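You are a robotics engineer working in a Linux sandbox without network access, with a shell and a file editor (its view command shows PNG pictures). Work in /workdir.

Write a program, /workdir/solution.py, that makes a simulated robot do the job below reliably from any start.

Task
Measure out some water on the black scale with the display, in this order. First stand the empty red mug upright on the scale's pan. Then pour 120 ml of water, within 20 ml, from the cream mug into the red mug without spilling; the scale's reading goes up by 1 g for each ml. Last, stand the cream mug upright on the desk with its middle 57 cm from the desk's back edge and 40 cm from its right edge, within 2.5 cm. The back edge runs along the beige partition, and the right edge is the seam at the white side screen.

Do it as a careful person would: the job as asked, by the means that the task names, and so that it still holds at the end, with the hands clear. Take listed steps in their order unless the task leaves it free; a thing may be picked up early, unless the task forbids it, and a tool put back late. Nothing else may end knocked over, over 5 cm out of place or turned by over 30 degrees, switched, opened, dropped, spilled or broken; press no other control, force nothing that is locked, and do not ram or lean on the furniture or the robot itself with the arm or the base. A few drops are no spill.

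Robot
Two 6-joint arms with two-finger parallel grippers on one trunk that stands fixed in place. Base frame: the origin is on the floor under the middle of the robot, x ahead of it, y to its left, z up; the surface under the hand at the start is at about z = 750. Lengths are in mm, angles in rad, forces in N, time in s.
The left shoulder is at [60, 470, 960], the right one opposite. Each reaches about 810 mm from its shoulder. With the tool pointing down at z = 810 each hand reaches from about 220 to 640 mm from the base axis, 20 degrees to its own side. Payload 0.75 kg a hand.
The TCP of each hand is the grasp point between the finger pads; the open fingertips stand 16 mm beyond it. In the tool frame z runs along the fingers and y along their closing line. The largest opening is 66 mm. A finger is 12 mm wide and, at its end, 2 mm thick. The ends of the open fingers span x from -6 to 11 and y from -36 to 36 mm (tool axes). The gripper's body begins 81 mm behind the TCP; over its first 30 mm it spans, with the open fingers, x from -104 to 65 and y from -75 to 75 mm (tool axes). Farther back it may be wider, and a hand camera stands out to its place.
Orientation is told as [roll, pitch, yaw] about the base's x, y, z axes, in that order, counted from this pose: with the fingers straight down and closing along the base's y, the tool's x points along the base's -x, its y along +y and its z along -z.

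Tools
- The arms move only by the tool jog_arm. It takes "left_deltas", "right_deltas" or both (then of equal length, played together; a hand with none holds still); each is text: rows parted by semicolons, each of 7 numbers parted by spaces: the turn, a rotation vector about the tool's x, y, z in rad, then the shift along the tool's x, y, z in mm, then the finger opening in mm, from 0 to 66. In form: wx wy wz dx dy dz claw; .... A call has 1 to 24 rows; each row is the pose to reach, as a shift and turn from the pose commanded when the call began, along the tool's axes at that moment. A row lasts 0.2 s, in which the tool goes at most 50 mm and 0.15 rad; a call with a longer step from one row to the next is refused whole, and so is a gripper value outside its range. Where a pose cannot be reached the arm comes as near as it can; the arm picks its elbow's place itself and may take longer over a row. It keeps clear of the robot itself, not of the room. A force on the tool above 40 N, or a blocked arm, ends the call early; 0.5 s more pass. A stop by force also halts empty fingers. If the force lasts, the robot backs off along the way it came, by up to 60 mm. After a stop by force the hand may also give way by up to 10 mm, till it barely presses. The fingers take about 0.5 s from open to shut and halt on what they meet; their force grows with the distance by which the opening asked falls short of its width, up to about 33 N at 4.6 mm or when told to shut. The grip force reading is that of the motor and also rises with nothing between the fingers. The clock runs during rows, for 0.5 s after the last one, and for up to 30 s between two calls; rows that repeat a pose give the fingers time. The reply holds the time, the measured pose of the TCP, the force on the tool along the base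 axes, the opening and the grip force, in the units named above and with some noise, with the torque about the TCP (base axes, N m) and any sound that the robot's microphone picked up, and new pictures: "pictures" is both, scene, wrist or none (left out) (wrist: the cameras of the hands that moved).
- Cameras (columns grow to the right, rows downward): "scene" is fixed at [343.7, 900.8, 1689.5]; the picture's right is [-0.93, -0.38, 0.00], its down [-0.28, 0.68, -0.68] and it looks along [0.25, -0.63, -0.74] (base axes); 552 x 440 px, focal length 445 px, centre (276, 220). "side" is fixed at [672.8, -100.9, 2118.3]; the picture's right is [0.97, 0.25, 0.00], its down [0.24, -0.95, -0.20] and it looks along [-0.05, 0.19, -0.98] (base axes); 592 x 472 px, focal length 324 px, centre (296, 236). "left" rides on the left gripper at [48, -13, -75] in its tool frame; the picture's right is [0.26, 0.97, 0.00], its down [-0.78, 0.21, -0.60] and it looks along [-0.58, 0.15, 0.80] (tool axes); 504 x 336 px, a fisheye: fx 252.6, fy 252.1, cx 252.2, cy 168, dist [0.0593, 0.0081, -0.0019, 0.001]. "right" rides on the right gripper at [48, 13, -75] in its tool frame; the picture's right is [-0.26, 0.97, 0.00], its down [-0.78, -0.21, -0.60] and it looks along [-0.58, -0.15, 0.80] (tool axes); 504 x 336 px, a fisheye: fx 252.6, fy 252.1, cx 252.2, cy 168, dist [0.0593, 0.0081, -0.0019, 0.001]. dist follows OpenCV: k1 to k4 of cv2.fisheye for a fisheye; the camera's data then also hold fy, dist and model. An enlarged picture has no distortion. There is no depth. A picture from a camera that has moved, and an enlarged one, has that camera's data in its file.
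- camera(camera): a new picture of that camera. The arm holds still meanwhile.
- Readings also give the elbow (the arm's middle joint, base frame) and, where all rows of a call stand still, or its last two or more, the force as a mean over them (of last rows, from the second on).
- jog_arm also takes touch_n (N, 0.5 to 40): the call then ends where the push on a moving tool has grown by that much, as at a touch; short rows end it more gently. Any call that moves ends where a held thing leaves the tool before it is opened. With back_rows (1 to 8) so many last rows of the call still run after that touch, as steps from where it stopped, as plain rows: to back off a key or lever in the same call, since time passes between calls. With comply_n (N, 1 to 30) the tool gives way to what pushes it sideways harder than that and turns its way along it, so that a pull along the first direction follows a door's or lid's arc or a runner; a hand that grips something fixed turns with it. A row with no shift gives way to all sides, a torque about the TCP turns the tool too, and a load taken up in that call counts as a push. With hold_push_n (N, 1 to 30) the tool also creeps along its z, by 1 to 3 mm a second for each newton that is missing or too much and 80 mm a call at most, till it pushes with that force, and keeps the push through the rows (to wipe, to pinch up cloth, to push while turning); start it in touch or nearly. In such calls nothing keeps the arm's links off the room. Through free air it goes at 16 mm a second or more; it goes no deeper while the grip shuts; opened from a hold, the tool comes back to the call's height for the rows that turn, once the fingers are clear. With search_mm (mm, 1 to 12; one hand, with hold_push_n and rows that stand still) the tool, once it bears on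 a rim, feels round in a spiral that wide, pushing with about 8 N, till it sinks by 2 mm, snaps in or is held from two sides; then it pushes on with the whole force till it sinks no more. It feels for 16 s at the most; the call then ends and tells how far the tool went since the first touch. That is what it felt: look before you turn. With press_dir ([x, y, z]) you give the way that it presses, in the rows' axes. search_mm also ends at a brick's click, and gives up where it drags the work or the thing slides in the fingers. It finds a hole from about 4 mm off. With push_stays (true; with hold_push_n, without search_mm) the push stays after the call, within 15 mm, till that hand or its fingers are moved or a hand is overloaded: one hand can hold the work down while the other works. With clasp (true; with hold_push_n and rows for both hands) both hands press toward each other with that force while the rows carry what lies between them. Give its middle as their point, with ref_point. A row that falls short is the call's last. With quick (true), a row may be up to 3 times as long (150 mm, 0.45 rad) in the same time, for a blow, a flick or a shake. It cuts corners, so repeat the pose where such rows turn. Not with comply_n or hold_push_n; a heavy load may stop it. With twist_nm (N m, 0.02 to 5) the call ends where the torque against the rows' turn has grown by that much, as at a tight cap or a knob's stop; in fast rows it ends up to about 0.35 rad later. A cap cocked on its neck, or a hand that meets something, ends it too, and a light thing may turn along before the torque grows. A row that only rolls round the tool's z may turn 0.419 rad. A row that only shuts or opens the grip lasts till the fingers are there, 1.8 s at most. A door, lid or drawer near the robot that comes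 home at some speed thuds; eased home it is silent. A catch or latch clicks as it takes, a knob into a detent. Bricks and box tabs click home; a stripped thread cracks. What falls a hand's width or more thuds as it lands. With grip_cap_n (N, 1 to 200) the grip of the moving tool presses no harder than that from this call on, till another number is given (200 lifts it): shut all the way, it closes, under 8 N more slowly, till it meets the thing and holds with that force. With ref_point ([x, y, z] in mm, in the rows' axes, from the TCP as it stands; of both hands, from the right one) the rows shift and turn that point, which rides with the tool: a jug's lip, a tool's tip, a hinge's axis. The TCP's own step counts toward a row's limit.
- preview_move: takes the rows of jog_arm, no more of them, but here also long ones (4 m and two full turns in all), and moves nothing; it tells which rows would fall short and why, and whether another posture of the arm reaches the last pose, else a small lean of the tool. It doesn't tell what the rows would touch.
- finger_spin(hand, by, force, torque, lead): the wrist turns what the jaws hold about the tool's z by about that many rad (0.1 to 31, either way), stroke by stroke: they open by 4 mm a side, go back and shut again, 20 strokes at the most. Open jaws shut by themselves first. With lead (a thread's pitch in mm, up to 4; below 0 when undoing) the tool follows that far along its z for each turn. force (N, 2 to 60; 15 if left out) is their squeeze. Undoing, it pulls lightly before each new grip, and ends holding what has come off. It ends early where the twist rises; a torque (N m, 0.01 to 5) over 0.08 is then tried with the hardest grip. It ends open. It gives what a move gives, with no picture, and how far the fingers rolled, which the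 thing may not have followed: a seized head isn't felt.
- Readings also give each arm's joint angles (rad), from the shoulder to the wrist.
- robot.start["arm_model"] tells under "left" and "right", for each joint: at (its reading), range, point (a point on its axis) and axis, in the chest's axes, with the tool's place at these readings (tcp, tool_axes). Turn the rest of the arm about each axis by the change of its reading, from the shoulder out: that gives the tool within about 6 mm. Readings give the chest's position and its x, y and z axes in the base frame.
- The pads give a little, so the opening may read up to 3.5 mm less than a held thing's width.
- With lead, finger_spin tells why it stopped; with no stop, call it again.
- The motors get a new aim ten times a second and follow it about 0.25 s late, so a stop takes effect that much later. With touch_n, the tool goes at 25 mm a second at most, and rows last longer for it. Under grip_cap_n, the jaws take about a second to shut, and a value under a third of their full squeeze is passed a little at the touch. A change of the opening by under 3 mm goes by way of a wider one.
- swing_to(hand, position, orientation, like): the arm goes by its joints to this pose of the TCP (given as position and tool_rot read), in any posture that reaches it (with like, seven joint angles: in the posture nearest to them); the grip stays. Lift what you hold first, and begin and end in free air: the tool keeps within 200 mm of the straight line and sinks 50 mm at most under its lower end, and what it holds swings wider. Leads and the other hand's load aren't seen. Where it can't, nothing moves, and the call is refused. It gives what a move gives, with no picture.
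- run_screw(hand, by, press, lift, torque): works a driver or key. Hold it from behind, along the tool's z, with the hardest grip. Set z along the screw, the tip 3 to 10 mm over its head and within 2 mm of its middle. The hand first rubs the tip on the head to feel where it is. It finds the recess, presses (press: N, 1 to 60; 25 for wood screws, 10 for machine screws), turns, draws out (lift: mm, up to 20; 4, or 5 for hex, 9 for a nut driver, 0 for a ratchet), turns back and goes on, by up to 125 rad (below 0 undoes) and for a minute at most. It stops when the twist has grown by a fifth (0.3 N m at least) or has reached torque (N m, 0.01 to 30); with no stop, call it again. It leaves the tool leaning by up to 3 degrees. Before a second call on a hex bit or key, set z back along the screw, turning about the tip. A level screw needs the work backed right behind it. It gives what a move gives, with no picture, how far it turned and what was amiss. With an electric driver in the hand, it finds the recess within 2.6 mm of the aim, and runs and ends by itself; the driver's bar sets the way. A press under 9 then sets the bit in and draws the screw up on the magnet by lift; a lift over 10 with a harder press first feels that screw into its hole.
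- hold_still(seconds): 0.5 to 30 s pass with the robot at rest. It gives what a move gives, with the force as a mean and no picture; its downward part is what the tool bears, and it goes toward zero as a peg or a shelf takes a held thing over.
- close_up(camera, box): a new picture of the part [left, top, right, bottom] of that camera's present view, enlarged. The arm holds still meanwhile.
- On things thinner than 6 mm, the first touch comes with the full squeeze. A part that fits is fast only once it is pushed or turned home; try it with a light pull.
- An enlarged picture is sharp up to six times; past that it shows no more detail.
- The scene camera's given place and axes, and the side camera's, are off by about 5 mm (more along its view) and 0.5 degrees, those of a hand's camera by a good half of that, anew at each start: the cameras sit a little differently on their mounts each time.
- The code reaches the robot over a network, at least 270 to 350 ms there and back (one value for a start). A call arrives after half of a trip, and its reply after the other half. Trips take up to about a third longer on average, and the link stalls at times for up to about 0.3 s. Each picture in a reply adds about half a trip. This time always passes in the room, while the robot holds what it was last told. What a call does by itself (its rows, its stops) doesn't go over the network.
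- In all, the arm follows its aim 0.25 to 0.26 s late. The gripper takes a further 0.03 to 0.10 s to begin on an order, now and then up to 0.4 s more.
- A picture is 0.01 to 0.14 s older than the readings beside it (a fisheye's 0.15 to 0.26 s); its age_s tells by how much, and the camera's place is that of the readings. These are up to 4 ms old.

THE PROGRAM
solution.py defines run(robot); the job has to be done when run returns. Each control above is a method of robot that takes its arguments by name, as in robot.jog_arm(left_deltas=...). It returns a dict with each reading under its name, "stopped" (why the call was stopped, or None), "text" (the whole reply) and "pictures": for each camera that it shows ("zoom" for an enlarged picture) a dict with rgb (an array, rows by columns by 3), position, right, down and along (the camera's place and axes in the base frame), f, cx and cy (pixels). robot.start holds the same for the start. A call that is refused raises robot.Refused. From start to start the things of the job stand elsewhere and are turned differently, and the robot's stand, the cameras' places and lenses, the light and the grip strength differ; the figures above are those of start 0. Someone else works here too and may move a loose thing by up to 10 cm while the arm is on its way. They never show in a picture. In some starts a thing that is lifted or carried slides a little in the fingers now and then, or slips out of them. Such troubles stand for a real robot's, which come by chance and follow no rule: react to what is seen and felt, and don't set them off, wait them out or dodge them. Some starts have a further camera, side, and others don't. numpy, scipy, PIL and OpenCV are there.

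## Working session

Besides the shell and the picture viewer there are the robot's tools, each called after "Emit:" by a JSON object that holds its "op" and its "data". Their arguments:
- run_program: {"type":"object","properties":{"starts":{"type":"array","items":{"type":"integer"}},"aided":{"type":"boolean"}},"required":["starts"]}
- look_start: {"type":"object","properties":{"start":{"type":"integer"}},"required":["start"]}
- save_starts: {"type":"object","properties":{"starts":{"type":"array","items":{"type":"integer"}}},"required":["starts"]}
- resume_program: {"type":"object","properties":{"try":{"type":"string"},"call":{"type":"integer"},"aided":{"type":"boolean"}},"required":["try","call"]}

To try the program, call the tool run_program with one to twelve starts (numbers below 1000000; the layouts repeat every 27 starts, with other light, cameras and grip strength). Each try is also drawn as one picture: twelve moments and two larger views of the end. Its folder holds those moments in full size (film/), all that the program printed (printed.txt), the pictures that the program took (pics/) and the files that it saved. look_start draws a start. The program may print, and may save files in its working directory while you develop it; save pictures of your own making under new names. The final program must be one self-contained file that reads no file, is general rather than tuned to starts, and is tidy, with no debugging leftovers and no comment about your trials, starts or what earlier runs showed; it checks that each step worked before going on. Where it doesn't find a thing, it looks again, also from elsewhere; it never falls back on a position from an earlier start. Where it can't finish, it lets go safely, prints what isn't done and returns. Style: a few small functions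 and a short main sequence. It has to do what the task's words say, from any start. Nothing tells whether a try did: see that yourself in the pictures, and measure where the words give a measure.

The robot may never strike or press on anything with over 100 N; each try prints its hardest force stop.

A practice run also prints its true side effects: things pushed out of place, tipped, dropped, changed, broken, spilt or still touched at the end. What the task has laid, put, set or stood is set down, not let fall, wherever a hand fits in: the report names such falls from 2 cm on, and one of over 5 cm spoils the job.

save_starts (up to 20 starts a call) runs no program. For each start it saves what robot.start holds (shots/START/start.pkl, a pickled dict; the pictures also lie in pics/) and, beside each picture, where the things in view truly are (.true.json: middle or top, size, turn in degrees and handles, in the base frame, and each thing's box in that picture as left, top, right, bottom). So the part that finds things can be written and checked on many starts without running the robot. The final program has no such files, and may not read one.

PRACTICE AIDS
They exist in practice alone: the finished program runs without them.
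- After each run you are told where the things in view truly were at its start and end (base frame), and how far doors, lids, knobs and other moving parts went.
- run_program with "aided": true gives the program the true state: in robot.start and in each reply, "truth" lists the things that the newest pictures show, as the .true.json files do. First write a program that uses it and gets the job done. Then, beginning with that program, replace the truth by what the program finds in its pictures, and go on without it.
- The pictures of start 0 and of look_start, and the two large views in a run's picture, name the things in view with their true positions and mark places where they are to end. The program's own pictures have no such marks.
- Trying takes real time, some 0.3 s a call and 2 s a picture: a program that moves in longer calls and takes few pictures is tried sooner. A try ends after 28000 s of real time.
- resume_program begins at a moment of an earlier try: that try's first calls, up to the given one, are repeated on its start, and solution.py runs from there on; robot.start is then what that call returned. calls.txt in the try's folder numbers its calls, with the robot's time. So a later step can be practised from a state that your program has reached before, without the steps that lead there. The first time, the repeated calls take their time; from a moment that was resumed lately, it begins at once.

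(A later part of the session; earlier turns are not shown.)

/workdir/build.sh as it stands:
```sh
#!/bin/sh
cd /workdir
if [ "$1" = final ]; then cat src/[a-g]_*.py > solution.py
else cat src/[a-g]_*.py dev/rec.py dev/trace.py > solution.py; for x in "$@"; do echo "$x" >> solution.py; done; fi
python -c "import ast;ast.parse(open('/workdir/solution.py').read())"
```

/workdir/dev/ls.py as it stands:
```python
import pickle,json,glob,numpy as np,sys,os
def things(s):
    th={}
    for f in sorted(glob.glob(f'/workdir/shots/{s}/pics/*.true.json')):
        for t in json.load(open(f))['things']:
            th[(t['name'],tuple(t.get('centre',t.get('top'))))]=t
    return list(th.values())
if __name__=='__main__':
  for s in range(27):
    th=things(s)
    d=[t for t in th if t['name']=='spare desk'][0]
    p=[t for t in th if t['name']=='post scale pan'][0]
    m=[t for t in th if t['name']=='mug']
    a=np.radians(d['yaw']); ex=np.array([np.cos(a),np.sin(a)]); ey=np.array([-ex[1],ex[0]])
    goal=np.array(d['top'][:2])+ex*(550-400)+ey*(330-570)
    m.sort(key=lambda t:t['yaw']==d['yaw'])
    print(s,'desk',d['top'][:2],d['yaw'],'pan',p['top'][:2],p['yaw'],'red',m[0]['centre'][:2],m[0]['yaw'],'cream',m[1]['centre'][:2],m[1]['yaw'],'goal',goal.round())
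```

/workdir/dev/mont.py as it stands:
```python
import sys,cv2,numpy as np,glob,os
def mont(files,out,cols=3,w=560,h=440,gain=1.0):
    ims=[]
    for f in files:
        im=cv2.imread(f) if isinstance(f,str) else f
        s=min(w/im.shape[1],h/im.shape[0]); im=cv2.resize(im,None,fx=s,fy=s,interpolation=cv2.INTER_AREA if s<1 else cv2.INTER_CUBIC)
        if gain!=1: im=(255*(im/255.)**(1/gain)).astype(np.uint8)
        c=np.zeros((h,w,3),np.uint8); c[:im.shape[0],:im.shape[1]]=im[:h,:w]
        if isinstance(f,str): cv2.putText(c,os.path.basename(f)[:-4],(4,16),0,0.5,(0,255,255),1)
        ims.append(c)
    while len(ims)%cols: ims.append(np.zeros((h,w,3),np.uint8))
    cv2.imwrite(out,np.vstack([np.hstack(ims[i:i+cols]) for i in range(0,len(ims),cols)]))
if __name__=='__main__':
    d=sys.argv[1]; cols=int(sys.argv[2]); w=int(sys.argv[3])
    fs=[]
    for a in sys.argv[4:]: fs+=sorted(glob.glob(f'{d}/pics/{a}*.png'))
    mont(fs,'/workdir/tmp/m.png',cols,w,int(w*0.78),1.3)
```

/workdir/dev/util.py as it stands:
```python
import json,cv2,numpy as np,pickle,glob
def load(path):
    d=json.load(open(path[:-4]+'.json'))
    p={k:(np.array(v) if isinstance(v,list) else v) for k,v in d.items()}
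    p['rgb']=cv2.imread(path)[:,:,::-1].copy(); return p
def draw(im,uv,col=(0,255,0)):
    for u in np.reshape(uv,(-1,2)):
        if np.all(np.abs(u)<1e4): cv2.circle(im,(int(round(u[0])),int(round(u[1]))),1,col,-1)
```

```bash
cd /workdir && cat src/b_vision.py
```

```text
# ---------------------------------------------------------------- fitting models to pictures

LIGHT, YELLOW, RED = range(3)
STEP, RIDGE = 1, 2


class Body:
    """A pose that pictures may correct; spread tells how far off it may be (three shifts, three turns)."""

    def __init__(self, p, R, spread):
        self.place(p, R, spread)

    def place(self, p, R, spread):
        self.p, self.R = np.array(p, float), np.array(R)
        self.guess, self.spread = (self.p, self.R), np.array(spread, float)

    def drift(self):
        return np.r_[self.p - self.guess[0], turn_of(self.R @ self.guess[1].T)]

    def at(self, local):
        return self.p + np.asarray(local) @ self.R.T


class View:
    """A picture as light, yellowness and redness. Its mount is the camera's true place and its turn from its data."""

    def __init__(self, picture, white, mount):
        self.picture, self.mount = picture, mount
        r, g, b = cv2.split(picture['rgb'].astype(np.float32) / np.float32(white))
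        self.channels = [cv2.GaussianBlur(c, (0, 0), 0.7) for c in ((r + g + b) / 3, g - b, r - g)]

    def project(self, points):
        pic = self.picture
        q = (points - self.mount.p) @ self.mount.R @ np.array([pic['right'], pic['down'], pic['along']]).T
        if pic.get('model') == 'fisheye':
            off = np.hypot(q[..., 0], q[..., 1]) + 1e-9
            angle = np.minimum(np.arctan2(off, q[..., 2]), 1.5)
            scale = angle * np.polyval([*pic['dist'][::-1], 1], angle ** 2) / off
        else:
            scale = 1 / np.maximum(q[..., 2], 1e-3)
        return q[..., :2] * scale[..., None] * [pic['f'], pic.get('fy', pic['f'])] + [pic['cx'], pic['cy']]

    def sample(self, image, pixels):
        """Values of an image at these pixels; nan outside it."""
        flat = np.clip(pixels, -9, 9999).reshape(-1, pixels.shape[-2], 2).astype(np.float32)
        parts = [cv2.remap(image, flat[i:i + 30000], None, cv2.INTER_LINEAR, borderValue=np.nan)
                 for i in range(0, len(flat), 30000)]
        return np.concatenate(parts).reshape(pixels.shape[:-1])

    def read(self, channel, points):
        return self.sample(self.channels[channel], self.project(points))


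def white_of(picture):
    """The colour of the plain bright surfaces in a whole picture."""
    pixels = picture['rgb'].reshape(-1, 3)[::7].astype(float)
    return np.median(pixels[pixels.min(1) >= np.percentile(pixels.min(1), 70)], axis=0)


def find_edge(view, points, tangents, inner, channel, kind, least, reach):
    """Looks across a model curve for its step or ridge; gives the curve's normals, the hits and which are good."""
    pixels = view.project(points)
    along = unit(view.project(points + tangents) - pixels)
    normals = along[:, ::-1] * [1, -1]
    normals *= np.sign(np.sum(normals * (pixels - view.project(inner)), -1, keepdims=True))
    per_mm = view.picture['f'] / norm(points - view.mount.p).mean()
    reach = max(reach * per_mm, 2.5)
    width = max(1.0, reach / 12, (0.4 if kind == STEP else 1.0) * per_mm)
    count = int(2 * reach / width) + 8
    offsets = np.arange(-count, count + 1) * width / 2
    profile = view.sample(view.channels[abs(channel)], pixels[:, None] + offsets[:, None] * normals[:, None])
    response = -gaussian_filter1d(profile, 2, order=kind, truncate=3) * (5 if kind == STEP else 12) * np.sign(least)
    response = np.nan_to_num(response)
    favoured = np.minimum(response, 6 * abs(least)) + 0.1 * response
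    best = np.argmax((favoured * np.exp(-(offsets / reach) ** 2))[:, 7:-7], axis=1) + 7
    rows = np.arange(len(points))
    for _ in range(3):
        best = np.clip(best + np.sign(response[rows, best + 1] - response[rows, best - 1]).astype(int)
                       * (np.maximum(response[rows, best + 1], response[rows, best - 1]) > response[rows, best]),
                       1, 2 * count - 1)
    before, peak, after = (response[rows, best + k] for k in (-1, 0, 1))
    shift = offsets[best] + np.clip((before - after) / (before + after - 2 * peak - 1e-9), -1, 1) * width / 4
    good = (peak > abs(least)) & (before > 0) & (after > 0)
    return normals, pixels + shift[:, None] * normals, good, per_mm


def spreads(bodies):
    return np.diag(np.concatenate([body.spread for body in bodies]) ** 2)


def adjust(pairs, bodies, covariance=None):
    """Moves the bodies, things or camera mounts, till the outline of each pair's thing lies on its view's edges.

    Gives the share of each outline that found its edge, and the bodies' covariance after the fit.
    """
    slot = {body: slice(6 * i, 6 * i + 6) for i, body in enumerate(bodies)}
    stiffness = np.linalg.inv(spreads(bodies) if covariance is None else covariance)
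    for reach in (14, 10, 7, 5, 3.5, 2.5, 2.5):
        rows, misses, noises, owners = [], [], [], []
        totals = np.zeros(len(pairs))
        for i, (thing, view) in enumerate(pairs):
            for points, tangents, inner, *look in thing.curves(view.mount.p):
                normals, hits, good, per_mm = find_edge(view, points, tangents, inner, *look, reach)
                totals[i] += len(points)
                points, normals, hits = points[good], normals[good], hits[good]
                pixels = view.project(points)
                slope = np.stack([np.sum((view.project(points + e) - pixels) * normals, -1) for e in (X, Y, Z)], -1)
                row = np.zeros((len(points), len(stiffness)))
                for body, sign in ((thing, 1), (view.mount, -1)):
                    if body in slot:
                        row[:, slot[body]] = sign * np.c_[slope, np.cross(points - body.p, slope)]
                rows.append(row / per_mm)
                misses.append(np.sum((hits - pixels) * normals, -1) / per_mm)
                noises.append(np.full(len(points), 0.6 + 0.5 / per_mm))
                owners.append(np.full(len(points), i))
        rows, misses, noises, owners = map(np.concatenate, (rows, misses, noises, owners))
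        pull = stiffness @ np.concatenate([body.drift() for body in bodies])
        change = np.zeros(len(stiffness))
        for slack in (1.0, 0.6, 0.4, 0.25, 0.25):
            rest = misses - rows @ change
            weights = 1 / (1 + (rest / (slack * reach + noises / 2)) ** 2) ** 2 / (2.5 * noises) ** 2
            information = (rows.T * weights) @ rows + stiffness
            change = np.linalg.solve(information, (rows.T * weights) @ misses - pull)
        for body in bodies:
            body.p, body.R = body.p + change[slot[body]][:3], turn(change[slot[body]][3:]) @ body.R
    close = np.abs(misses - rows @ change) < noises
    return np.bincount(owners[close], minlength=len(pairs)) / totals, np.linalg.inv(information)


def fitted(thing, p, R, view):
    """A copy of a thing, fitted to one picture from this pose on, with the share of its outline that was found."""
    trial = copy.copy(thing)
    trial.place(p, R, thing.spread)
    trial.share = adjust([(trial, view)], [trial])[0][0]
    return trial


def aim(view, things, widest):
    """Turns a camera, whose data may be far off, to where the things' outlines show the most contrast."""
    turns = turn(grid(*[np.linspace(-widest, widest, 15)] * 3).reshape(-1, 3))
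    eye, scores = view.mount.p, 0
    for thing in things:
        for points, tangents, inner, channel, kind, least in thing.curves(eye):
            if kind == STEP:
                rays = unit(points - eye)[::2]
                across = unit(np.cross(points - eye, tangents))[::2]
                across *= 0.115 * widest * np.sign(np.sum(across * (points - inner)[::2], -1, keepdims=True))
                inside, outside = (view.read(channel, eye + 300 * (rays + k * across) @ turns) for k in (-1, 1))
                scores = scores + np.nan_to_num(np.clip((inside - outside) / (2 * least), -1, 1)).sum(1)
    scores = scores - 6 * norm(turn_of(turns)) / widest
    view.mount.R = turns[np.argmax(scores)] @ view.mount.R


def peaks(scores, places, count, apart):
    """Indices of the best scores, no two of them at nearby places."""
    scores, found = scores.copy(), []
    for _ in range(count):
        found.append(int(np.argmax(scores)))
        scores[norm(places - places[found[-1]]) < apart] = -np.inf
    return found


# ---------------------------------------------------------------- the things

STANDING = [80, 80, 0.3, 0.002, 0.002, 0.002]
LYING = [80, 80, 0.3, 0.002, 0.002, 0.5]
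HELD = [8, 8, 8, 0.12, 0.12, 0.12]
LOOSE = [2, 2, 2, 0.01, 0.01, 0.01]
EXACT = [0.3, 0.3, 0.3, 0.0003, 0.0003, 0.0003]


class Mug(Body):
    """Its place is the middle of its foot; its z runs up its axis and its x towards the handle."""

    def __init__(self, name, mass):
        super().__init__(Z * DESK_Z, np.eye(3), STANDING)
        self.name, self.is_red, self.mass, self.holder, self.hold = name, 'red' in name, mass, None, None

    def note_hold(self, arm):
        """Notes the pose of the tool that holds it, in its own axes."""
        p, R = arm.pose()
        self.holder, self.hold = arm, ((p - self.p) @ self.R, self.R.T @ R)

    def stand(self, foot, R):
        self.holder = None
        self.place(foot, righted(R), STANDING)

    def ride(self):
        p, R = self.holder.pose()
        self.place(p - R @ self.hold[1].T @ self.hold[0], R @ self.hold[1].T, HELD)

    def tint(self, view):
        """How much each pixel looks like this mug's glaze, from 0 to 1."""
        light, yellow, red = view.channels
        if self.is_red:
            return np.clip((red - 0.08) / 0.15, 0, 1) * (yellow < 0.3 * red + 0.05)
        return np.clip((yellow - 0.04) / 0.08, 0, 1) * (red < 0.6 * yellow + 0.03) * (light > 0.45)

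    def curves(self, eye):
        local = (eye - self.p) @ self.R
        facing, half = azimuth(local), np.arccos(min(MUG_R / norm(local[:2]), 0.99))
        near = facing + np.linspace(-half, half, 22)[1:-1]
        far = facing + np.linspace(half, 2 * np.pi - half, 26)[1:-1]
        glaze = (RED, STEP, 0.08) if self.is_red else (YELLOW, STEP, 0.04)
        middle, top = self.at(Z * MUG_H / 2), self.at(Z * MUG_H)

        def arc(angles, radius, height):
            return self.at(radius * heading(angles) + height * Z), heading(angles + np.pi / 2) @ self.R.T

        sides = MUG_R * heading(facing + np.array([[half], [-half]])) + np.linspace(10, MUG_H - 6, 12)[:, None] * Z
        found = [(self.at(sides.reshape(-1, 3)), self.R[:, 2], middle, *glaze),
                 (*arc(near if local[2] > 0 else far, MUG_R - 1, 1.0), middle, *glaze)]
        if self.holder and norm(local) < 200 and local[2] < MUG_H + 35:
            found[1] = (*arc(near, WALL_R - 0.7, MUG_H), middle, LIGHT, STEP, 0.08)
        if local[2] < MUG_H + 0.02 * norm(local):
            return found + [(*arc(near, MUG_R - 0.5, MUG_H - 0.5), middle, *glaze)]
        if self.is_red:
            return found + [(*arc(near, WALL_R, MUG_H), top, RED, STEP, -0.08),
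                            (*arc(far, WALL_R - 0.8, MUG_H - 0.5), top, LIGHT, RIDGE, 0.04)]
        return found + [(*arc(np.r_[near, far], WALL_R, MUG_H - 0.5), top, LIGHT, RIDGE, 0.03),
                        (*arc(far[::2], MUG_R - 0.5, MUG_H - 0.5), middle, *glaze)]

    def slips(self):
        """The mug's pose, and the ones that it would have if it had swung or slid in the fingers."""
        pinch, axis = self.at(self.hold[0]), self.R @ self.hold[1][:, 1]
        return [(pinch + R @ (self.p - slide * self.R[:, 2] - pinch), R @ self.R)
                for R in turn(np.outer([0, -11, 11], axis) * DEG) for slide in (0, 11, 24)]

    def candidates(self, view, feet):
        """The few of these places at which an upright mug best explains the picture's colours."""
        towards = view.mount.p - feet
        facing = azimuth(towards)[:, None]
        half = np.arccos(np.minimum(MUG_R / norm(towards[:, :2]), 0.99))[:, None]
        spots = [(a, 0) for a in (-0.7, -0.35, 0, 0.35, 0.7)] + [(a, h) for a in (-1, 1) for h in (0.2, 0.5, 0.8)]
        spots += [(a, 1) for a in ((-0.6, -0.3, 0, 0.3, 0.6) if self.is_red else (-1.7, -1.35, 1.35, 1.7, 2))]
        angles, heights = np.array(spots).T
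        outwards = heading(facing + half * angles)
        rim = feet[:, None] + MUG_R * outwards + heights[:, None] * MUG_H * Z
        across = outwards + np.outer((heights == 1) * 1.0 - (heights == 0), Z)
        if self.is_red:
            across[:, heights == 1] -= 2 * outwards[:, heights == 1]
        tint = self.tint(view).astype(np.float32)
        inside, outside = (view.sample(tint, view.project(rim + k * across)) for k in (-5, 5))
        scores = np.nan_to_num(inside - outside).mean(1)
        return [(foot, self.R) for foot in feet[peaks(scores, feet, 3, 30)]]

    def find_handle(self, views):
        """Turns the mug about its axis to where the pictures show its handle; a hidden one stays where it was."""
        angles = np.arange(72) * 5 * DEG
        bow = np.array([(50, 84), (58, 83), (66, 77), (71, 66), (70, 54), (64, 41), (55, 30), (48, 24)])
        points = self.at(heading(angles)[:, None] * bow[:, :1] + bow[:, 1:] * Z)
        body = self.at((heading(angles)[:, None] * (MUG_R + 2) + np.outer([0, MUG_H], Z)).reshape(-1, 3))
        scores = 0.15 * np.exp(-(wrap(angles) / 0.3) ** 2)
        for view in views:
            telling = np.ones(view.channels[0].shape, np.uint8)
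            hull = cv2.convexHull(np.clip(view.project(body), -5000, 5000).round().astype(np.int32))
            cv2.fillConvexPoly(telling, hull, 0)
            tint = self.tint(view)
            evidence = np.where(tint > 0, 1.5 * tint - 0.5, -0.5 * (view.channels[LIGHT] > 0.5)) * telling
            scores += np.nan_to_num(view.sample(evidence.astype(np.float32), view.project(points))).mean(1)
        self.place(self.p, self.R @ spin(Z, angles[np.argmax(gaussian_filter1d(scores, 1, mode='wrap'))]), self.spread)


def rectangle(half, margin, count):
    """Points on a rectangle's sides, short of its corners, with their tangents and outward directions."""
    spread = np.linspace(-1, 1, count)[:, None]
    sides = [(sign * half[i] * out + spread * (half[1 - i] - margin) * along, along, sign * out)
             for i, (out, along) in enumerate(((X, Y), (Y, X))) for sign in (-1, 1)]
    return [np.concatenate([np.broadcast_to(side[k], (count, 3)) for side in sides]) for k in range(3)]


GLYPHS = """
....+++.... ....+++.... ...++++.... ...++++.... ......+++.. ..+++++++.. ....+++.... .+++++++++. ...++++.... ...++++....
..+#####+.. ...+###+... ..+#####+.. .++#####+.. .....+###+. .########+. ..++####+.. +#########. .++#####+.. ..+#####+..
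.+###+###+. .+#####+... .+#######+. .+#######+. ....+####+. .###++++++. ..#######+. +#########. .+##++###+. .+###+###+.
.+##...##+. .+#++##+... .##+...###. +##+..+##+. ....+####.. .##+....... .+##+..##+. ......+##+. +##+...###. +##+..+##+.
.##+...+##. .++.+##+... .+++...+##. .++....##+. ...+#++##.. .##+....... .##+....... ......+##.. +##+...###. +##+...+##.
+##+...+##. ....+##+... .......###. ......+##+. ..+##++##.. .##+++++... +##+.++.... .....+##+.. .##+..+##+. +##+...+##+
+##+...+##+ ....+##+... ......+##+. ....++##+.. ..+#+.+##.. .########.. +##++###+.. .....+#+... .+###+##+.. +##+...+##+
+##+...+##+ ....+##+... .....+##+.. ...+###+... .+#+..+##.. +###++###+. +####+###+. ....+##+... ..+#####+.. .###+++###+
+##+...+##+ ....+##+... ...++##+... ....++###+. +##+..+##.. .+++...###. +##+...+##. ....+#+.... .+##+.+##+. .+########+
.##+...+##. ....+##+... ..+###+.... .......###. +##++++##++ .......+##+ +##+...+##+ ...+##+.... +##+...+##. ...+++++##+
.##+...+##. ....+##+... ..###+..... .++....+##. +########## .......+##+ .##+...+##+ ...+##..... +##+...+##+ .......+##.
.+##...##+. ....+##+... .+##+...... +##+...+##. ++++++###++ +##+...+##. .+##...+##. ...##+..... +##+...+##+ .+#+..+##+.
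.+###+###+. .++++##+++. +####+++++. .###+++##+. ......+##.. .###+++##+. .+##+++##+. ...##+..... .###+++##+. .+##++###+.
..+#####+.. .#########+ +#########+ .+######+.. ......+##.. .+######+.. ..+#####+.. ..+##+..... .+######+.. ..######+..
....+++.... .+++++++++. .+++++++++. ...+++++... .......++.. ...+++++... ....++++... ...+++..... ...+++++... ...++++....
""".split()


def glyph(digit, blur):
    """How a digit of the display looks, at two pixels a millimetre."""
    light = np.float32([[-'.+#'.index(spot) for spot in line] for line in GLYPHS[digit::10]])
    return cv2.GaussianBlur(cv2.resize(np.pad(light, 2), None, fx=2, fy=2), (0, 0), blur)[4:-4, 4:-4]


class Scale(Body):
    """Its place is the middle of its top; its x runs from the display towards the pan."""
    name = 'scale'

    def __init__(self):
        super().__init__(Z * SCALE_Z, np.eye(3), LYING)

    def curves(self, eye):
        points, tangents, outwards = rectangle(SCALE_HALF, 22, 16)
        points = points - 3.0 * Z * (np.sum((eye - self.at(points)) @ self.R * outwards, -1) > 0)[:, None]
        pane, pane_tangents, _ = rectangle(DISPLAY_HALF, 3, 8)
        return [(self.at(points), tangents @ self.R.T, self.p, LIGHT, STEP, -0.12),
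                (self.at(pane + DISPLAY_AT), pane_tangents @ self.R.T, self.at(DISPLAY_AT), LIGHT, STEP, 0.15)]

    def candidates(self, view, places):
        """The few places and turns at which a dark slab with a pale green display best explains the picture."""
        light, _, red = view.channels
        green = (np.clip(-red / 0.08, 0, 1) * np.clip((light - 0.5) / 0.2, 0, 1)).astype(np.float32)
        around = 10 * heading(np.arange(6) * 60 * DEG)
        scores = np.nan_to_num(view.sample(green, view.project(places[:, None] + around))).mean(1)
        displays = places[peaks(scores, places, 40, 12)]
        turns = turn(np.arange(72)[:, None] * 5 * DEG * Z)
        rim, _, outwards = rectangle(SCALE_HALF, 22, 5)
        pane, _, pane_outwards = rectangle(DISPLAY_HALF, 5, 3)
        pale = np.r_[rim + 8 * outwards - DISPLAY_AT, pane - 4 * pane_outwards]
        dark = np.r_[rim - 6 * outwards - DISPLAY_AT, pane + 5 * pane_outwards]
        pale, dark = (view.read(LIGHT, displays[:, None, None] + spots @ turns.transpose(0, 2, 1))
                      for spots in (pale, dark))
        scores = np.nan_to_num(np.clip(pale - dark, -0.4, 0.4)).mean(-1)
        best = peaks(scores.max(1), displays, 3, 30)
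        return [(displays[i] - turns[scores[i].argmax()] @ DISPLAY_AT, turns[scores[i].argmax()]) for i in best]

    def display(self, view):
        """The three digits that a picture shows, and how well the worst of them matches."""
        spots = grid(np.arange(13.5, -9, -0.5), np.arange(29, -12, -0.5), [0])[:, :, 0]
        face = np.nan_to_num(view.read(LIGHT, self.at(DISPLAY_AT + spots)))
        scores = np.array([[[cv2.matchTemplate(face[:, left:left + 36], glyph(digit, blur), cv2.TM_CCOEFF_NORMED)
                             for digit in range(10)] for left in (0, 22, 44)] for blur in (0.5, 1.5, 2.5)])
        scores = maximum_filter(scores, (1, 1, 1, 3, 3)).transpose(0, 3, 4, 1, 2).reshape(-1, 3, 10)
        best = scores[np.argmax(scores.max(2).sum(1))]
        return int(best.argmax(1) @ [100, 10, 1]), best.max(1).min()

    def covers(self, points):
        return np.all(np.abs((points - self.p) @ self.R)[..., :2] < SCALE_HALF, axis=-1)

    def way_off(self, p):
        """The least shift that takes a mug at this place clear of the scale."""
        local = ((p - self.p) @ self.R)[:2]
        depths = SCALE_HALF + MUG_R + 12 - np.abs(local)
        axis = np.argmin(depths)
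        return np.copysign(max(depths[axis], 0), local[axis]) * self.R[:, axis]

    def ground(self, p):
        """The height of what a mug at this place would come down on."""
        return SCALE_Z if norm(self.way_off(p)) > 8 else DESK_Z


class Desk(Body):
    """Its place is its back right corner; its x runs towards the back and its y to the left."""
    name = 'desk'

    def __init__(self):
        super().__init__(Z * DESK_Z, np.eye(3), EXACT)

    def curves(self, eye):
        back = [np.outer(np.linspace(y, y + 180, 10), Y) for y in range(100, 900, 200)]
        seam = np.outer(np.linspace(-SCREEN_LENGTH - 15, -SCREEN_LENGTH - 215, 30), X)
        return [(self.at(seam), self.R[:, 0], self.at(seam + 20 * Y), LIGHT, RIDGE, -0.02)] + [
            (self.at(part), self.R[:, 1], self.at(part - 20 * X), YELLOW, STEP, -0.06) for part in back]

    @staticmethod
    def colours(view, points):
        """How beige, and how plainly pale, a picture is at these points."""
        beige = np.clip(np.minimum(view.read(RED, points) / 0.06, view.read(YELLOW, points) / 0.1), 0, 1)
        return np.nan_to_num(beige), (beige < 0.4) & (view.read(LIGHT, points) > 0.45)

    def find_back(self, views, scale):
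        """Puts the back edge where grey turns to beige along a line; gives how clearly it does."""
        turns = turn((azimuth(scale.R[:, 0]) + np.arange(-40, 41) * DEG)[:, None] * Z)
        spots = grid(np.arange(150, 900, 4), np.arange(-450, 451, 30), [DESK_Z - SCALE_Z])[:, :, 0]
        points = scale.p + np.einsum('aij,bcj->abci', turns, spots)
        scores = 0
        for view in views:
            beige, pale = self.colours(view, points)
            scores = scores + (beige[:, 6:] * beige[:, 4:-2] * pale[:, :-6] * pale[:, 1:-5]).sum(-1)
        angle, step = np.unravel_index(np.argmax(gaussian_filter1d(scores, 1)), scores.shape)
        self.place(points[angle, step + 3, 15], turns[angle], EXACT)
        return scores.max()

    def find_screen(self, views):
        """Slides the corner along the back edge to where the screen cuts off the partition; gives how clearly."""
        offsets = np.arange(-1200, -100, 5)
        points = self.at(grid([0], offsets, np.arange(30, 131, 10))[0])
        scores = 0
        for view in views:
            beige, pale = (uniform_filter1d(part * 1.0, 8, axis=0) for part in self.colours(view, points))
            from_left, from_right = ((np.roll(beige, -k, 0) * np.roll(pale, k, 0)).mean(1) for k in (4, -4))
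            scores = scores + np.where((view.mount.p - self.p) @ self.R[:, 1] > offsets, from_left, from_right)
        best = np.argmax(scores[8:-8]) + 8
        self.place(self.at(offsets[best] * Y), self.R, EXACT)
        return scores[best]

    def find_seam(self, views):
        """Slides the corner onto the thin dark line before the screen; gives how far that stands out."""
        offsets = np.arange(-90, 90, 1.0)
        points = self.at(grid(np.arange(-SCREEN_LENGTH - 215, -SCREEN_LENGTH - 15, 5), offsets, [0])[:, :, 0])
        offsets, scores = offsets[6:-6], 0
        for view in views:
            light = view.read(LIGHT, points)
            sides = np.minimum(light[:, :-12], light[:, 12:])
            dark = np.clip(np.nan_to_num(sides - light[:, 6:-6]) * (sides > 0.5) / 0.05, 0, 1)
            scores = scores + gaussian_filter1d(dark.sum(0), 2)
        best = np.argmax(scores)
        self.place(self.at(offsets[best] * Y), self.R, EXACT)
        return scores[best] / (2 + scores[np.abs(offsets - offsets[best]) > 20].max())
```

```bash
cd /workdir && python - <<'E'
import cv2,numpy as np
ims=[cv2.imread(f'runs/042_start1004/pics/{n}.png') for n in ('224_zoom','226_zoom','228_left','231_zoom','232_zoom','233_zoom')]
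print([i.shape for i in ims])
out=[cv2.resize(i,(500,int(500*i.shape[0]/i.shape[1]))) for i in ims]
H=max(i.shape[0] for i in out)
out=[cv2.copyMakeBorder(i,0,H-i.shape[0],0,0,cv2.BORDER_CONSTANT) for i in out]
cv2.imwrite('tmp/m.png',np.vstack([np.hstack(out[:3]),np.hstack(out[3:])]))
E
cat dev/rec.py dev/trace.py dev/replay.py
```

```text
[(440, 552, 3), (472, 592, 3), (336, 504, 3), (440, 552, 3), (472, 592, 3), (440, 552, 3)]


# ---- development only: records the replies
import pickle as _pickle, zlib as _zlib
np.set_printoptions(precision=1, suppress=True, linewidth=220)
class Recorder:
    def __init__(self, robot, drop_side=False):
        self.robot, self.Refused, self.log = robot, robot.Refused, []
        self.start = dict(robot.start)
        if drop_side: self.start['pictures'] = {k: v for k, v in robot.start['pictures'].items() if k != 'side'}
        self.log.append(('start', {}, self.start)); self.truth = {}; self.t = 0
    def __getattr__(self, name):
        def call(**kw):
            try: r = getattr(self.robot, name)(**kw)
            except self.Refused as e:
                self.log.append((name, kw, str(e))); print('   REFUSED', name, e); raise
            self.log.append((name, kw, r)); self.t = r.get('t', self.t)
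            if r.get('stopped') or r.get('sound'): print('   STOP/SOUND', len(self.log) - 1, r.get('stopped'), r.get('sound'))
            return r
        return call
    def save(self):
        _pickle.dump(self.log, open('log.pkl', 'wb'))


# ---- development only: trace
import time as _time, traceback as _tb
_OUT = open('trace.txt', 'w'); _J = {}
def T(*a):
    if 'robot' not in _J: return
    r = _J['robot']; print(f'[{len(r.log) - 1:3d} t={r.t:5.0f}]', *a, file=_OUT, flush=True)
def _truth():
    out = {}
    for n, kw, r in _J['robot'].log[-4:]:
        if isinstance(r, dict):
            for t in (r.get('truth') or []): out[(t['name'], tuple(t.get('centre', t.get('top', ()))))] = t
    return list(out.values())
def _wrap(cls, name, after=None, before=None):
    f = getattr(cls, name)
    def g(self, *a, **k):
        if before: before(self, *a, **k)
        r = f(self, *a, **k)
        if after: after(self, r, *a, **k)
        return r
    setattr(cls, name, g)
def _hd(h): return f'r{norm(h[0][:2]):.0f} bite{MUG_H - h[0][2]:.0f} lean{np.arcsin(h[1][:, 2] @ heading(azimuth(h[0]) + np.pi / 2)) / DEG:.0f} roll{np.arcsin(h[1][:, 2] @ heading(azimuth(h[0]))) / DEG:.0f}' if h else ''
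def _after_look(s, views, *a, **k):
    th = _truth(); out = 'look ' + ''.join(v.camera[0:2] + ' ' for v in views)
    for t in s.things:
        out += f"| {t.name} {''.join(v.camera[:2] for v in s.seen[t])} "
        if t.name == 'scale':
            c = [x for x in th if x['name'] == 'post scale pan']
            if c: out += f"{(t.at(PAN_AT) - c[-1]['top']).round().astype(int)}"
        else:
            mid = t.at([19, 0, 47.5]); c = [x for x in th if x['name'] == 'mug']
            if c:
                x = min(c, key=lambda x: norm(mid - x['centre']))
                out += f"{(mid - x['centre']).round().astype(int)} h{wrap(azimuth(t.R[:, 0]) - x['yaw'] * DEG) / DEG:.0f}"
                if t.holder or x['tilt']: out += f" tilt {np.arccos(min(t.R[2, 2], 1)) / DEG:.1f}/{x['tilt']} hold {_hd(t.hold)} gap {t.holder.gap if t.holder else ''}" + (f" raw {MUG_H - (forward(t.holder.side, t.holder.joints + t.holder.offsets)[0] - t.p) @ t.R[:, 2]:.0f}" if t.holder else '')
    T(out + ''.join(f' | play {x.side[0]} {x.play / DEG}' for x in a))
_wrap(Sight, 'look', _after_look)
_wrap(Scale, 'display', lambda s, r, v: T('display', v.camera, r))
for _n in ('find_back', 'find_screen', 'find_seam'): _wrap(Desk, _n, lambda s, r, *a, n=_n: T(n, round(float(r), 1), s.at([-570, 400, 0])))
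_wrap(Job, 'take', before=lambda s, m, a, p, R: T('TAKE', m.name.split()[0], a.side, p, 'lean', round(np.arccos(-R[2, 2]) / DEG), 'facing', round(azimuth(R[:, 1]) / DEG - 90), 'grip-handle', round(wrap(azimuth(p - m.p) - azimuth(m.R[:, 0])) / DEG)))
_wrap(Job, 'set_down', before=lambda s, m, f, R: T('SET', m.name, f, 'handle', round(azimuth(R[:, 0]) / DEG), 'skew', round(np.arccos(min(R[2, 2], 1)) / DEG)))
_wrap(Job, 'relay', lambda s, r, m, l, d: T('relay', r, d))
_wrap(Job, 'weigh', lambda s, r, *a: T('WEIGH', s.poured + s.tare))
_wrap(Planner, 'route', lambda s, r, *a: T('route', [p.round().astype(int).tolist() for p, R in r]))
_wrap(Arm, 'settle', lambda s, r, p, R, **k: T('settle', s.side, p, s.pose()[0] - p, turn_of(s.pose()[1] @ R.T) / DEG, 'elbow', round(s.joints[2], 2), 'M', round(moments(s.side, s.joints, s.load)[1], 2)))
_burst = burst
def burst(flow, top):
    T('BURST', round(flow, 1), round(top, 1)); return _burst(flow, top)
_init = Job.__init__
def _i(self, robot): _J['job'] = self; _init(self, robot)
Job.__init__ = _i
_mi = Failure.__init__
def _m(self, *a): T('!!!', type(self).__name__, *a); _mi(self, *a)
Failure.__init__ = _m
_run = run
def run(robot):
    robot = _J['robot'] = Recorder(robot, DROP_SIDE)
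    try: _run(robot)
    except Exception:
        T(_tb.format_exc()); print(_tb.format_exc()[-600:])
    finally:
        j = _J['job']; T('END poured', j.poured, 'mark', j.sight.mark())
        robot.save()
DROP_SIDE = False
_wrap(Job, 'tip', lambda s, r, *a: T('reached', round(s.reached, 1)))
_wrap(Job, 'lift', lambda s, r, m, p, R: T('lifted', m.holder.pose()[0] - p, 'M', round(moments(m.holder.side, m.holder.joints, m.mass)[1], 2)))
import sys,time,pickle,copy; sys.path.insert(0,'/workdir/dev')
for f in ('a_head','b_vision','c_arm','d_sight','e_plan','f_job'): exec(compile(open(f'/workdir/src/{f}.py').read(),f,'exec'))
from util import draw
from mont import mont
from ls import things
np.set_printoptions(precision=1,suppress=True,linewidth=200)
class Replay:
    class Refused(Exception): pass
    def __init__(s,path,drop_side=False):
        s.log=pickle.load(open(path,'rb')); s.start=dict(s.log[0][2]); s.i=0; s.last=s.start
        if drop_side: s.start['pictures']={k:v for k,v in s.start['pictures'].items() if k!='side'}
    def skip_to(s,name,camera=None):
        while True:
            s.i+=1; n,kw,r=s.log[s.i]
            if isinstance(r,dict) and 'left_joint angles' in r: s.last=r
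            if n==name and (camera is None or kw['camera']==camera): return r
    def camera(s,camera): return s.skip_to('camera',camera)
    def close_up(s,camera,box): return s.skip_to('close_up',camera)
    def hold_still(s,seconds): return s.skip_to('hold_still')
    def jog_arm(s,**kw): return s.last
    def swing_to(s,**kw): return s.last
def truth_of(th):
    d=[t for t in th if t['name']=='spare desk'][0]; p=[t for t in th if t['name']=='post scale pan'][0]
    m=sorted([t for t in th if t['name']=='mug'],key=lambda t:t['yaw']==d['yaw'])
    out={}
    for n,t in zip(('red','cream'),m):
        c=np.array(t['centre'])-19*heading(t['yaw']*DEG); c[2]=750; out[n]=(c,t['yaw']*DEG)
    a=(p['yaw']+90)*DEG; out['scale']=(np.array(p['top'])-18*heading(a),a)
    a=(d['yaw']+90)*DEG; out['desk']=(np.array(d['top'])+390*heading(a)+610*heading(a-np.pi/2),a)
    return out
def overlay(v,ths):
    im=v.picture['rgb'][:,:,::-1].copy()
    for t in ths:
        for c in t.curves(v.mount.p): draw(im,v.project(c[0]))
    return im
```

View /workdir/tmp/m.png

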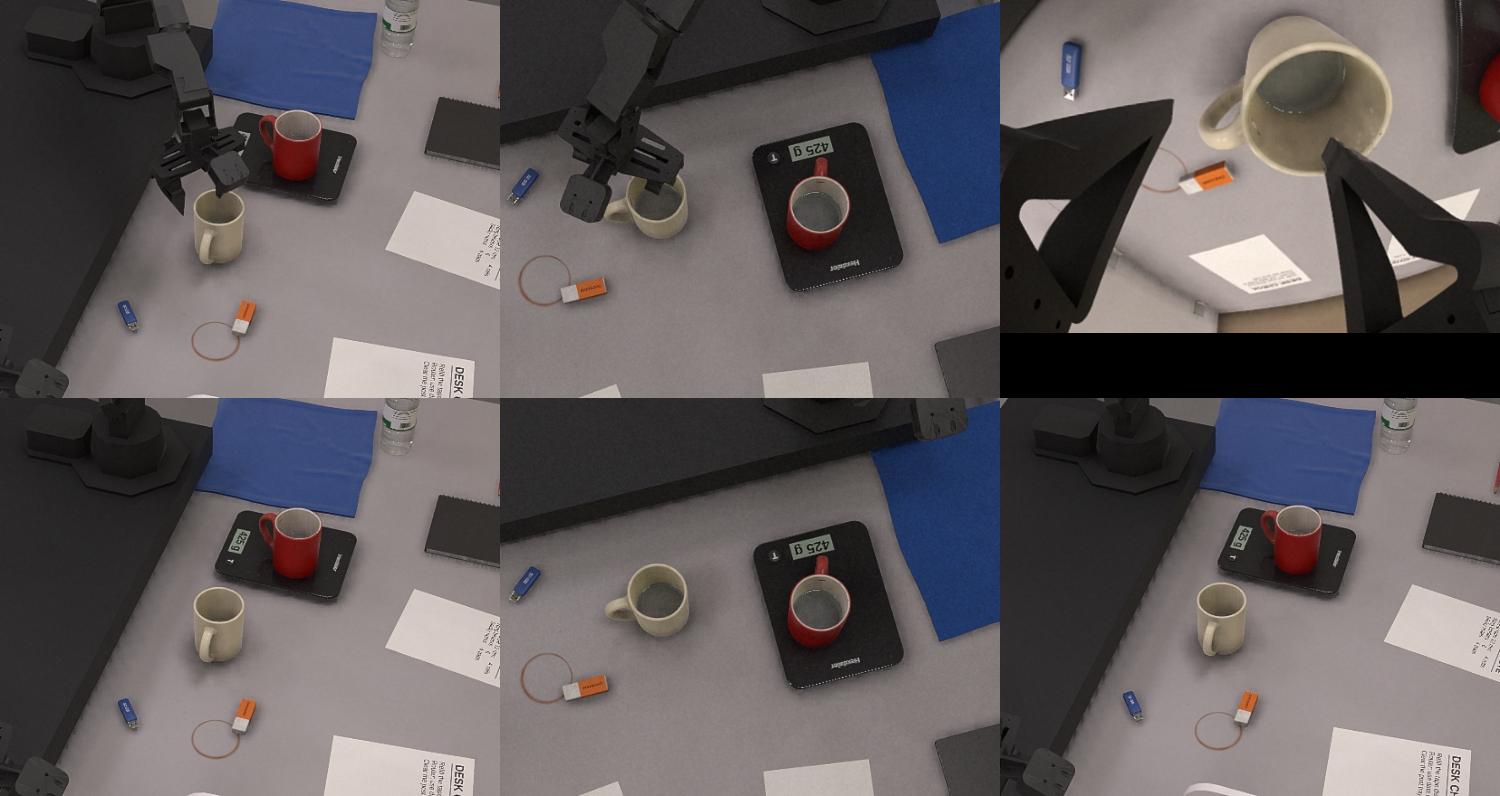

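```bash
cd /workdir && ./build.sh
```

```text
(no output)
```

Emit:
{"op": "run_program", "data": {"starts": [1004], "aided": true}}

```text
start 1004: the program ran to its end; ended at 388 s after 227 calls; force stops 0; side effects: none; picture: runs/043_start1004/film.png
truly, at the start (base frame, mm): mug middle [296.0, 177.0, 797.0], turned 122.0 degrees; post scale pan top [398.0, 390.0, 768.0], turned -90.0 degrees; mug middle [344.0, 32.0, 797.0], turned -90.0 degrees; spare desk top [510.0, 360.0, 750.0], turned -90.0 degrees; usb stick middle [240.0, -20.0, 754.0], turned -50.0 degrees; eraser middle [410.0, 30.0, 756.0], turned -90.0 degrees; post scale tare button middle [294.0, 335.0, 769.0], slid to -0.0 (shut 0.0, open 2.0); post scale middle [380.0, 390.0, 759.0], turned -90.0 degrees; lid middle [500.0, 760.0, 960.0], turned -90.0 degrees; microfibre cloth middle [301.0, 679.0, 753.0], its own corners [[123.0, 833.0, 743.0], [148.0, 511.0, 754.0], [470.0, 531.0, 753.0], [444.0, 853.0, 755.0]], 100% lying open
truly, at the end (base frame, mm): mug middle [390.0, 379.0, 815.0], turned 135.0 degrees; post scale pan top [398.0, 390.0, 768.0], turned -90.0 degrees; mug middle [333.0, 145.0, 797.0], turned -69.0 degrees; spare desk top [510.0, 360.0, 750.0], turned -90.0 degrees; post scale tare button middle [294.0, 335.0, 769.0], slid to -0.0 (shut 0.0, open 2.0); post scale middle [380.0, 390.0, 759.0], turned -90.0 degrees; lid middle [500.0, 760.0, 960.0], turned -90.0 degrees; microfibre cloth middle [301.0, 679.0, 753.0], its own corners [[123.0, 833.0, 743.0], [148.0, 511.0, 754.0], [470.0, 531.0, 753.0], [444.0, 853.0, 755.0]], 100% lying open
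truly, parts that move: post scale tare button slides from 0 (shut) to 2 (open) mm: -0 at the start, -0 to -0 on the way, -0 at the end
   STOP/SOUND 73 stopped in row 11 (left hand): the held thing left the tool; the commanded pose is now the measured one None
Trying again, since the left arm did not get there (stopped in row 11 (left hand): the held thing left the tool; the commanded pose is now the measured one).
Not done: standing the red mug on the scale.
Done: pouring 120 ml (125 ml weighed).
Done: standing the cream mug on its mark.
```

```bash
cd /workdir && cut -c1-230 runs/043_start1004/trace.txt
```

```text
[  7 t=   12] look sc si | scale sc [ 10 -22   0]| red mug scsi [4 6 1] h-2| cream mug sc [ 18 -15   0] h25
[ 12 t=   21] look sc si le | scale lesisc [3 6 0]| red mug lescsi [1 8 1] h-2| cream mug lesisc [-1  5  0] h-0 | play l [-0.  0.  0.  0.  0.  0.]
[ 18 t=   33] look sc si le | scale lesi [4 7 0]| red mug scsile [1 8 1] h-2| cream mug lesisc [0 5 0] h-0 | play l [-0.  -0.  -0.  -0.3 -0.1 -0. ]
[ 24 t=   44] look sc si le | scale scsi [5 7 0]| red mug si [2 9 1] h-2| cream mug sc [  7 -13   0] h-0 | play l [0. 0. 0. 0. 0. 0.]
[ 24 t=   44] find_back 58.8 [340.5 797.5 749.9]
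[ 24 t=   44] find_screen 1.8 [334.9 162.5 749.9]
[ 30 t=   58] look sc si ri | scale risi [4 6 0]| red mug risi [2 7 1] h-2| cream mug risisc [2 4 0] h-0 | play r [ 0.   0.   0.  -0.  -0.1  0.1]
[ 35 t=   66] look sc si ri | scale risi [3 5 0]| red mug risi [2 5 1] h3| cream mug risisc [2 2 0] h-0 | play r [-0.  -0.  -0.  -0.2  0.1  0.1]
[ 42 t=   74] look sc si ri | scale scsi [6 5 0]| red mug risi [4 7 1] h-2| cream mug risisc [ 3 24  0] h-165 | play r [ 0.   0.   0.   0.   0.1 -0.1]
[ 42 t=   74] find_back 70.6 [339.2 795.7 749.9]
[ 42 t=   74] find_screen 2.7 [337.1 165.7 749.9]
[ 42 t=   74] find_seam 2.2 [337.1 158.7 749.9]
[ 45 t=   82] look sc si | scale scsi [6 5 0]| red mug si [4 6 1] h-2| cream mug sisc [ 1 22  0] h-160
[ 51 t=   94] look sc si le | scale scsi [5 5 0]| red mug lescsi [3 6 1] h-1| cream mug lesisc [3 3 0] h-0 | play l [-0.   0.   0.   0.6  0.2 -0. ]
[ 58 t=  107] look sc si le | scale si [5 5 0]| red mug lesi [3 6 1] h-1| cream mug lesisc [3 3 0] h-0 | play l [-0.   0.1  0.   0.3  0.2 -0. ]
[ 63 t=  112] look sc si le | scale si [5 5 0]| red mug lesi [3 6 1] h-1| cream mug lesisc [3 3 0] h0 | play l [ 0.   0.1  0.   0.3  0.1 -0.1]
[ 63 t=  112] TAKE red left [291.8 197.4 823.1] lean 0 facing -50 grip-handle 106
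[ 64 t=  116] settle left [291.8 197.4 865.1] [-0.2 -1.1  0.7] [ 0. -0. -0.] elbow 2.01 M 0.61
[ 67 t=  123] lifted [ 0.7  0.2 34.4] M 0.72
[ 71 t=  126] look sc si le | scale si [6 5 0]| red mug sile [1 5 0] h11 tilt 6.0/6 hold r36 bite9 lean-6 roll-3 gap 4.6 raw 8| cream mug sisc [ 6 23  0] h-175 | play l [-0.   0.2 -0.   0.5  0.1 -0.1]
[ 71 t=  126] route [[321, 213, 805], [404, 395, 805], [404, 395, 805]]
[ 74 t=  134] !!! Mishap the left arm did not get there (stopped in row 11 (left hand): the held thing left the tool; the commanded pose is now the measured one)
[ 82 t=  148] look sc si | scale scsi [6 5 0]| red mug si [3 6 1] h2| cream mug sisc [ 5 23  0] h-170
[ 88 t=  161] look sc si le | scale scsi [5 5 0]| red mug lesi [3 5 1] h2| cream mug silesc [3 3 0] h-0 | play l [-0.   0.   0.   0.3  0.2 -0. ]
[ 93 t=  166] look sc si le | scale si [5 5 0]| red mug sclesi [3 5 1] h2| cream mug lesisc [3 3 0] h-0 | play l [ 0.   0.1  0.   0.4  0.1 -0.1]
[ 93 t=  166] TAKE red left [287.2 194.6 823.1] lean 0 facing -46 grip-handle 116
[ 94 t=  169] settle left [287.2 194.6 865.1] [0.6 0.5 0.6] [-0.  -0.1  0. ] elbow 2.02 M 0.61
[ 97 t=  177] lifted [-0.4 -0.8 35.9] M 0.72
[101 t=  179] look sc si le | scale si [5 5 0]| red mug sile [2 5 0] h5 tilt 0.5/0 hold r36 bite22 lean-0 roll-0 gap 3.5 raw 21| cream mug sisc [  6 -15   0] h-5 | play l [-0.   0.2 -0.   0.7  0.1 -0.1]
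[101 t=  179] route [[311, 219, 805], [403, 395, 805], [403, 395, 805]]
[107 t=  189] look sc si le | scale sc [  7 -18   0]| red mug sile [ 2  6 -1] h6 tilt 0.6/1 hold r36 bite21 lean-0 roll-0 gap 3.5 raw 20| cream mug sisc [  6 -14   0] h-5 | play l [-0.   0.3 -0.1  0.2 -0.5 -0.2]
[107 t=  189] route [[407, 395, 805], [405, 372, 805], [405, 372, 805]]
[112 t=  195] look sc si le | scale  [  7 -18   0]| red mug sile [2 6 2] h5 tilt 0.1/1 hold r36 bite23 lean-0 roll-0 gap 3.5 raw 22| cream mug sisc [  6 -14   0] h-5 | play l [-0.   0.1 -0.1  0.2 -0.3 -0.1]
[112 t=  195] SET red mug [404.9 372.4 767.9] handle 140 skew 0
[113 t=  200] settle left [393.5 338.5 852.3] [-1.1  0.9 -0.8] [0.1 0.2 0.1] elbow 2.03 M 0.72
[122 t=  213] look sc si le | scale sc [  7 -19   0]| red mug sile [1 7 0] h0| cream mug sisc [  6 -14   0] h-5 | play l [-0.   0.1  0.   0.  -0.1 -0. ]
[124 t=  213] look sc si | scale sc [  7 -19   0]| red mug sc [  2 -16   0] h5| cream mug sisc [  6 -14   0] h-5
[127 t=  220] display left (88, np.float32(0.0))
[128 t=  220] display scene (300, np.float32(0.94858426))
[131 t=  224] display left (88, np.float32(0.0))
[132 t=  224] display scene (300, np.float32(0.948431))
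[132 t=  224] WEIGH 300
[139 t=  238] look sc si le | scale si [6 5 0]| red mug sc [  4 -14   0] h0| cream mug silesc [  7 -10   0] h-0 | play l [ 0.2 -0.1 -0.2  1.2 -0.6 -0.1]
[144 t=  244] look sc si le | scale si [6 5 0]| red mug sc [  4 -15   0] h0| cream mug lesisc [4 2 0] h-0 | play l [0.1 0.1 0.1 0.6 0.1 0. ]
[144 t=  244] TAKE cream left [313.3  38.  822.7] lean 15 facing -75 grip-handle -66
[145 t=  247] settle left [313.3  38.  864.7] [ 1.  -0.  -1.8] [-0.1  0.1  0. ] elbow 1.61 M 0.83
[148 t=  254] lifted [-1.1  3.1 34.6] M 1.1
[152 t=  257] look sc si le | scale si [6 5 0]| red mug sc [  4 -15   0] h0| cream mug sile [ 7  3 -1] h8 tilt 1.0/2 hold r39 bite20 lean14 roll2 gap 4.1 raw 18 | play l [-0.   0.2 -0.   1.1  0.6  0.1]
[152 t=  257] route [[350, 53, 787], [407, 247, 787], [407, 247, 787]]
[160 t=  274] look sc si le ri | scale si [6 5 0]| red mug lerisi [3 6 0] h0| cream mug sileri [ 6  8 -1] h8 tilt 3.1/3 hold r39 bite18 lean12 roll1 gap 3.8 raw 16 | play l [ 0.2  0.4  0.   0.3 -0.5  0. ] | play r [-0.   0.   0.  
[162 t=  283] settle left [400.5 297.4 962.7] [ 0.2  0.5 -0.2] [ 0.6 -0.2 -0.9] elbow 2.13 M 0.7
[168 t=  287] look sc si le ri | scale ri [ 3 -1  0]| red mug silescri [2 4 0] h5| cream mug sileri [ 7  7 -1] h7 tilt 33.2/35 hold r38 bite16 lean10 roll1 gap 3.5 raw 13 | play l [ 0.3  0.8 -0.7 -0.6  0.5  0.9] | play r [-0.   0.
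[168 t=  287] BURST 48.0 67.0
[175 t=  299] look sc si le ri | scale ri [3 0 0]| red mug lesiri [2 5 1] h5| cream mug sileri [ 8  7 -3] h6 tilt 46.9/48 hold r39 bite9 lean10 roll0 gap 3.5 raw 7 | play l [ 0.1  0.7 -0.3 -0.4  0.3 -0. ] | play r [-0.   0.   0.  
[175 t=  299] reached 67.0
[178 t=  304] display right (407, np.float32(0.93587565))
[181 t=  308] display right (407, np.float32(0.93660897))
[181 t=  308] WEIGH 407
[182 t=  311] settle left [401.7 311.9 963.5] [ 0.5 -1.  -0.1] [ 0.5 -0.3 -0.1] elbow 2.18 M 0.65
[188 t=  315] look sc si le ri | scale ri [3 1 0]| red mug siri [2 5 1] h5| cream mug scsileri [7 6 0] h7 tilt 46.7/47 hold r38 bite10 lean10 roll1 gap 3.5 raw 8 | play l [ 0.1  0.3 -0.  -0.1  0.1 -0.1] | play r [ 0.   0.   0.  -0
[188 t=  315] BURST 67.0 69.2
[195 t=  327] look sc si le ri | scale ri [3 1 0]| red mug risi [2 5 1] h5| cream mug sileri [6 7 0] h6 tilt 48.7/50 hold r38 bite10 lean10 roll1 gap 3.5 raw 9 | play l [ 0.2  0.2 -0.1 -0.2  0.1 -0.2] | play r [ 0.  -0.   0.  -0.2
[195 t=  327] reached 69.2
[198 t=  332] display right (425, np.float32(0.92609143))
[201 t=  336] display right (425, np.float32(0.92432153))
[201 t=  336] WEIGH 425
[204 t=  349] route [[405, 267, 805], [331, 167, 805], [331, 167, 787]]
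[211 t=  360] look sc si le | scale si [6 5 0]| red mug sc [  4 -15   1] h0| cream mug sile [ 7  5 -1] h9 tilt 2.3/2 hold r40 bite10 lean10 roll-1 gap 3.5 raw 8 | play l [-0.1  0.3 -0.1  0.7  0.3 -0.1]
[211 t=  360] SET cream mug [330.8 167.3 749.9] handle -60 skew 0
[212 t=  363] settle left [304.9 137.5 847.1] [-0.5 -1.5  0.3] [-0.   0.1 -0. ] elbow 1.96 M 0.85
[221 t=  377] look sc si le | scale si [6 5 0]| red mug sc [  4 -15   1] h0| cream mug silesc [ 6 -4  0] h4 | play l [ 0.1  0.1 -0.1  0.9 -0.6 -0. ]
[225 t=  386] look sc si | scale scsi [6 5 0]| red mug sc [  4 -15   1] h0| cream mug sisc [-9 18  0] h-171
[227 t=  386] look sc si | scale scsi [6 5 0]| red mug sc [  4 -15   1] h0| cream mug sisc [-9 18  0] h-171
[227 t=  386] END poured 125 mark [335.5 159.1 749.9]
```

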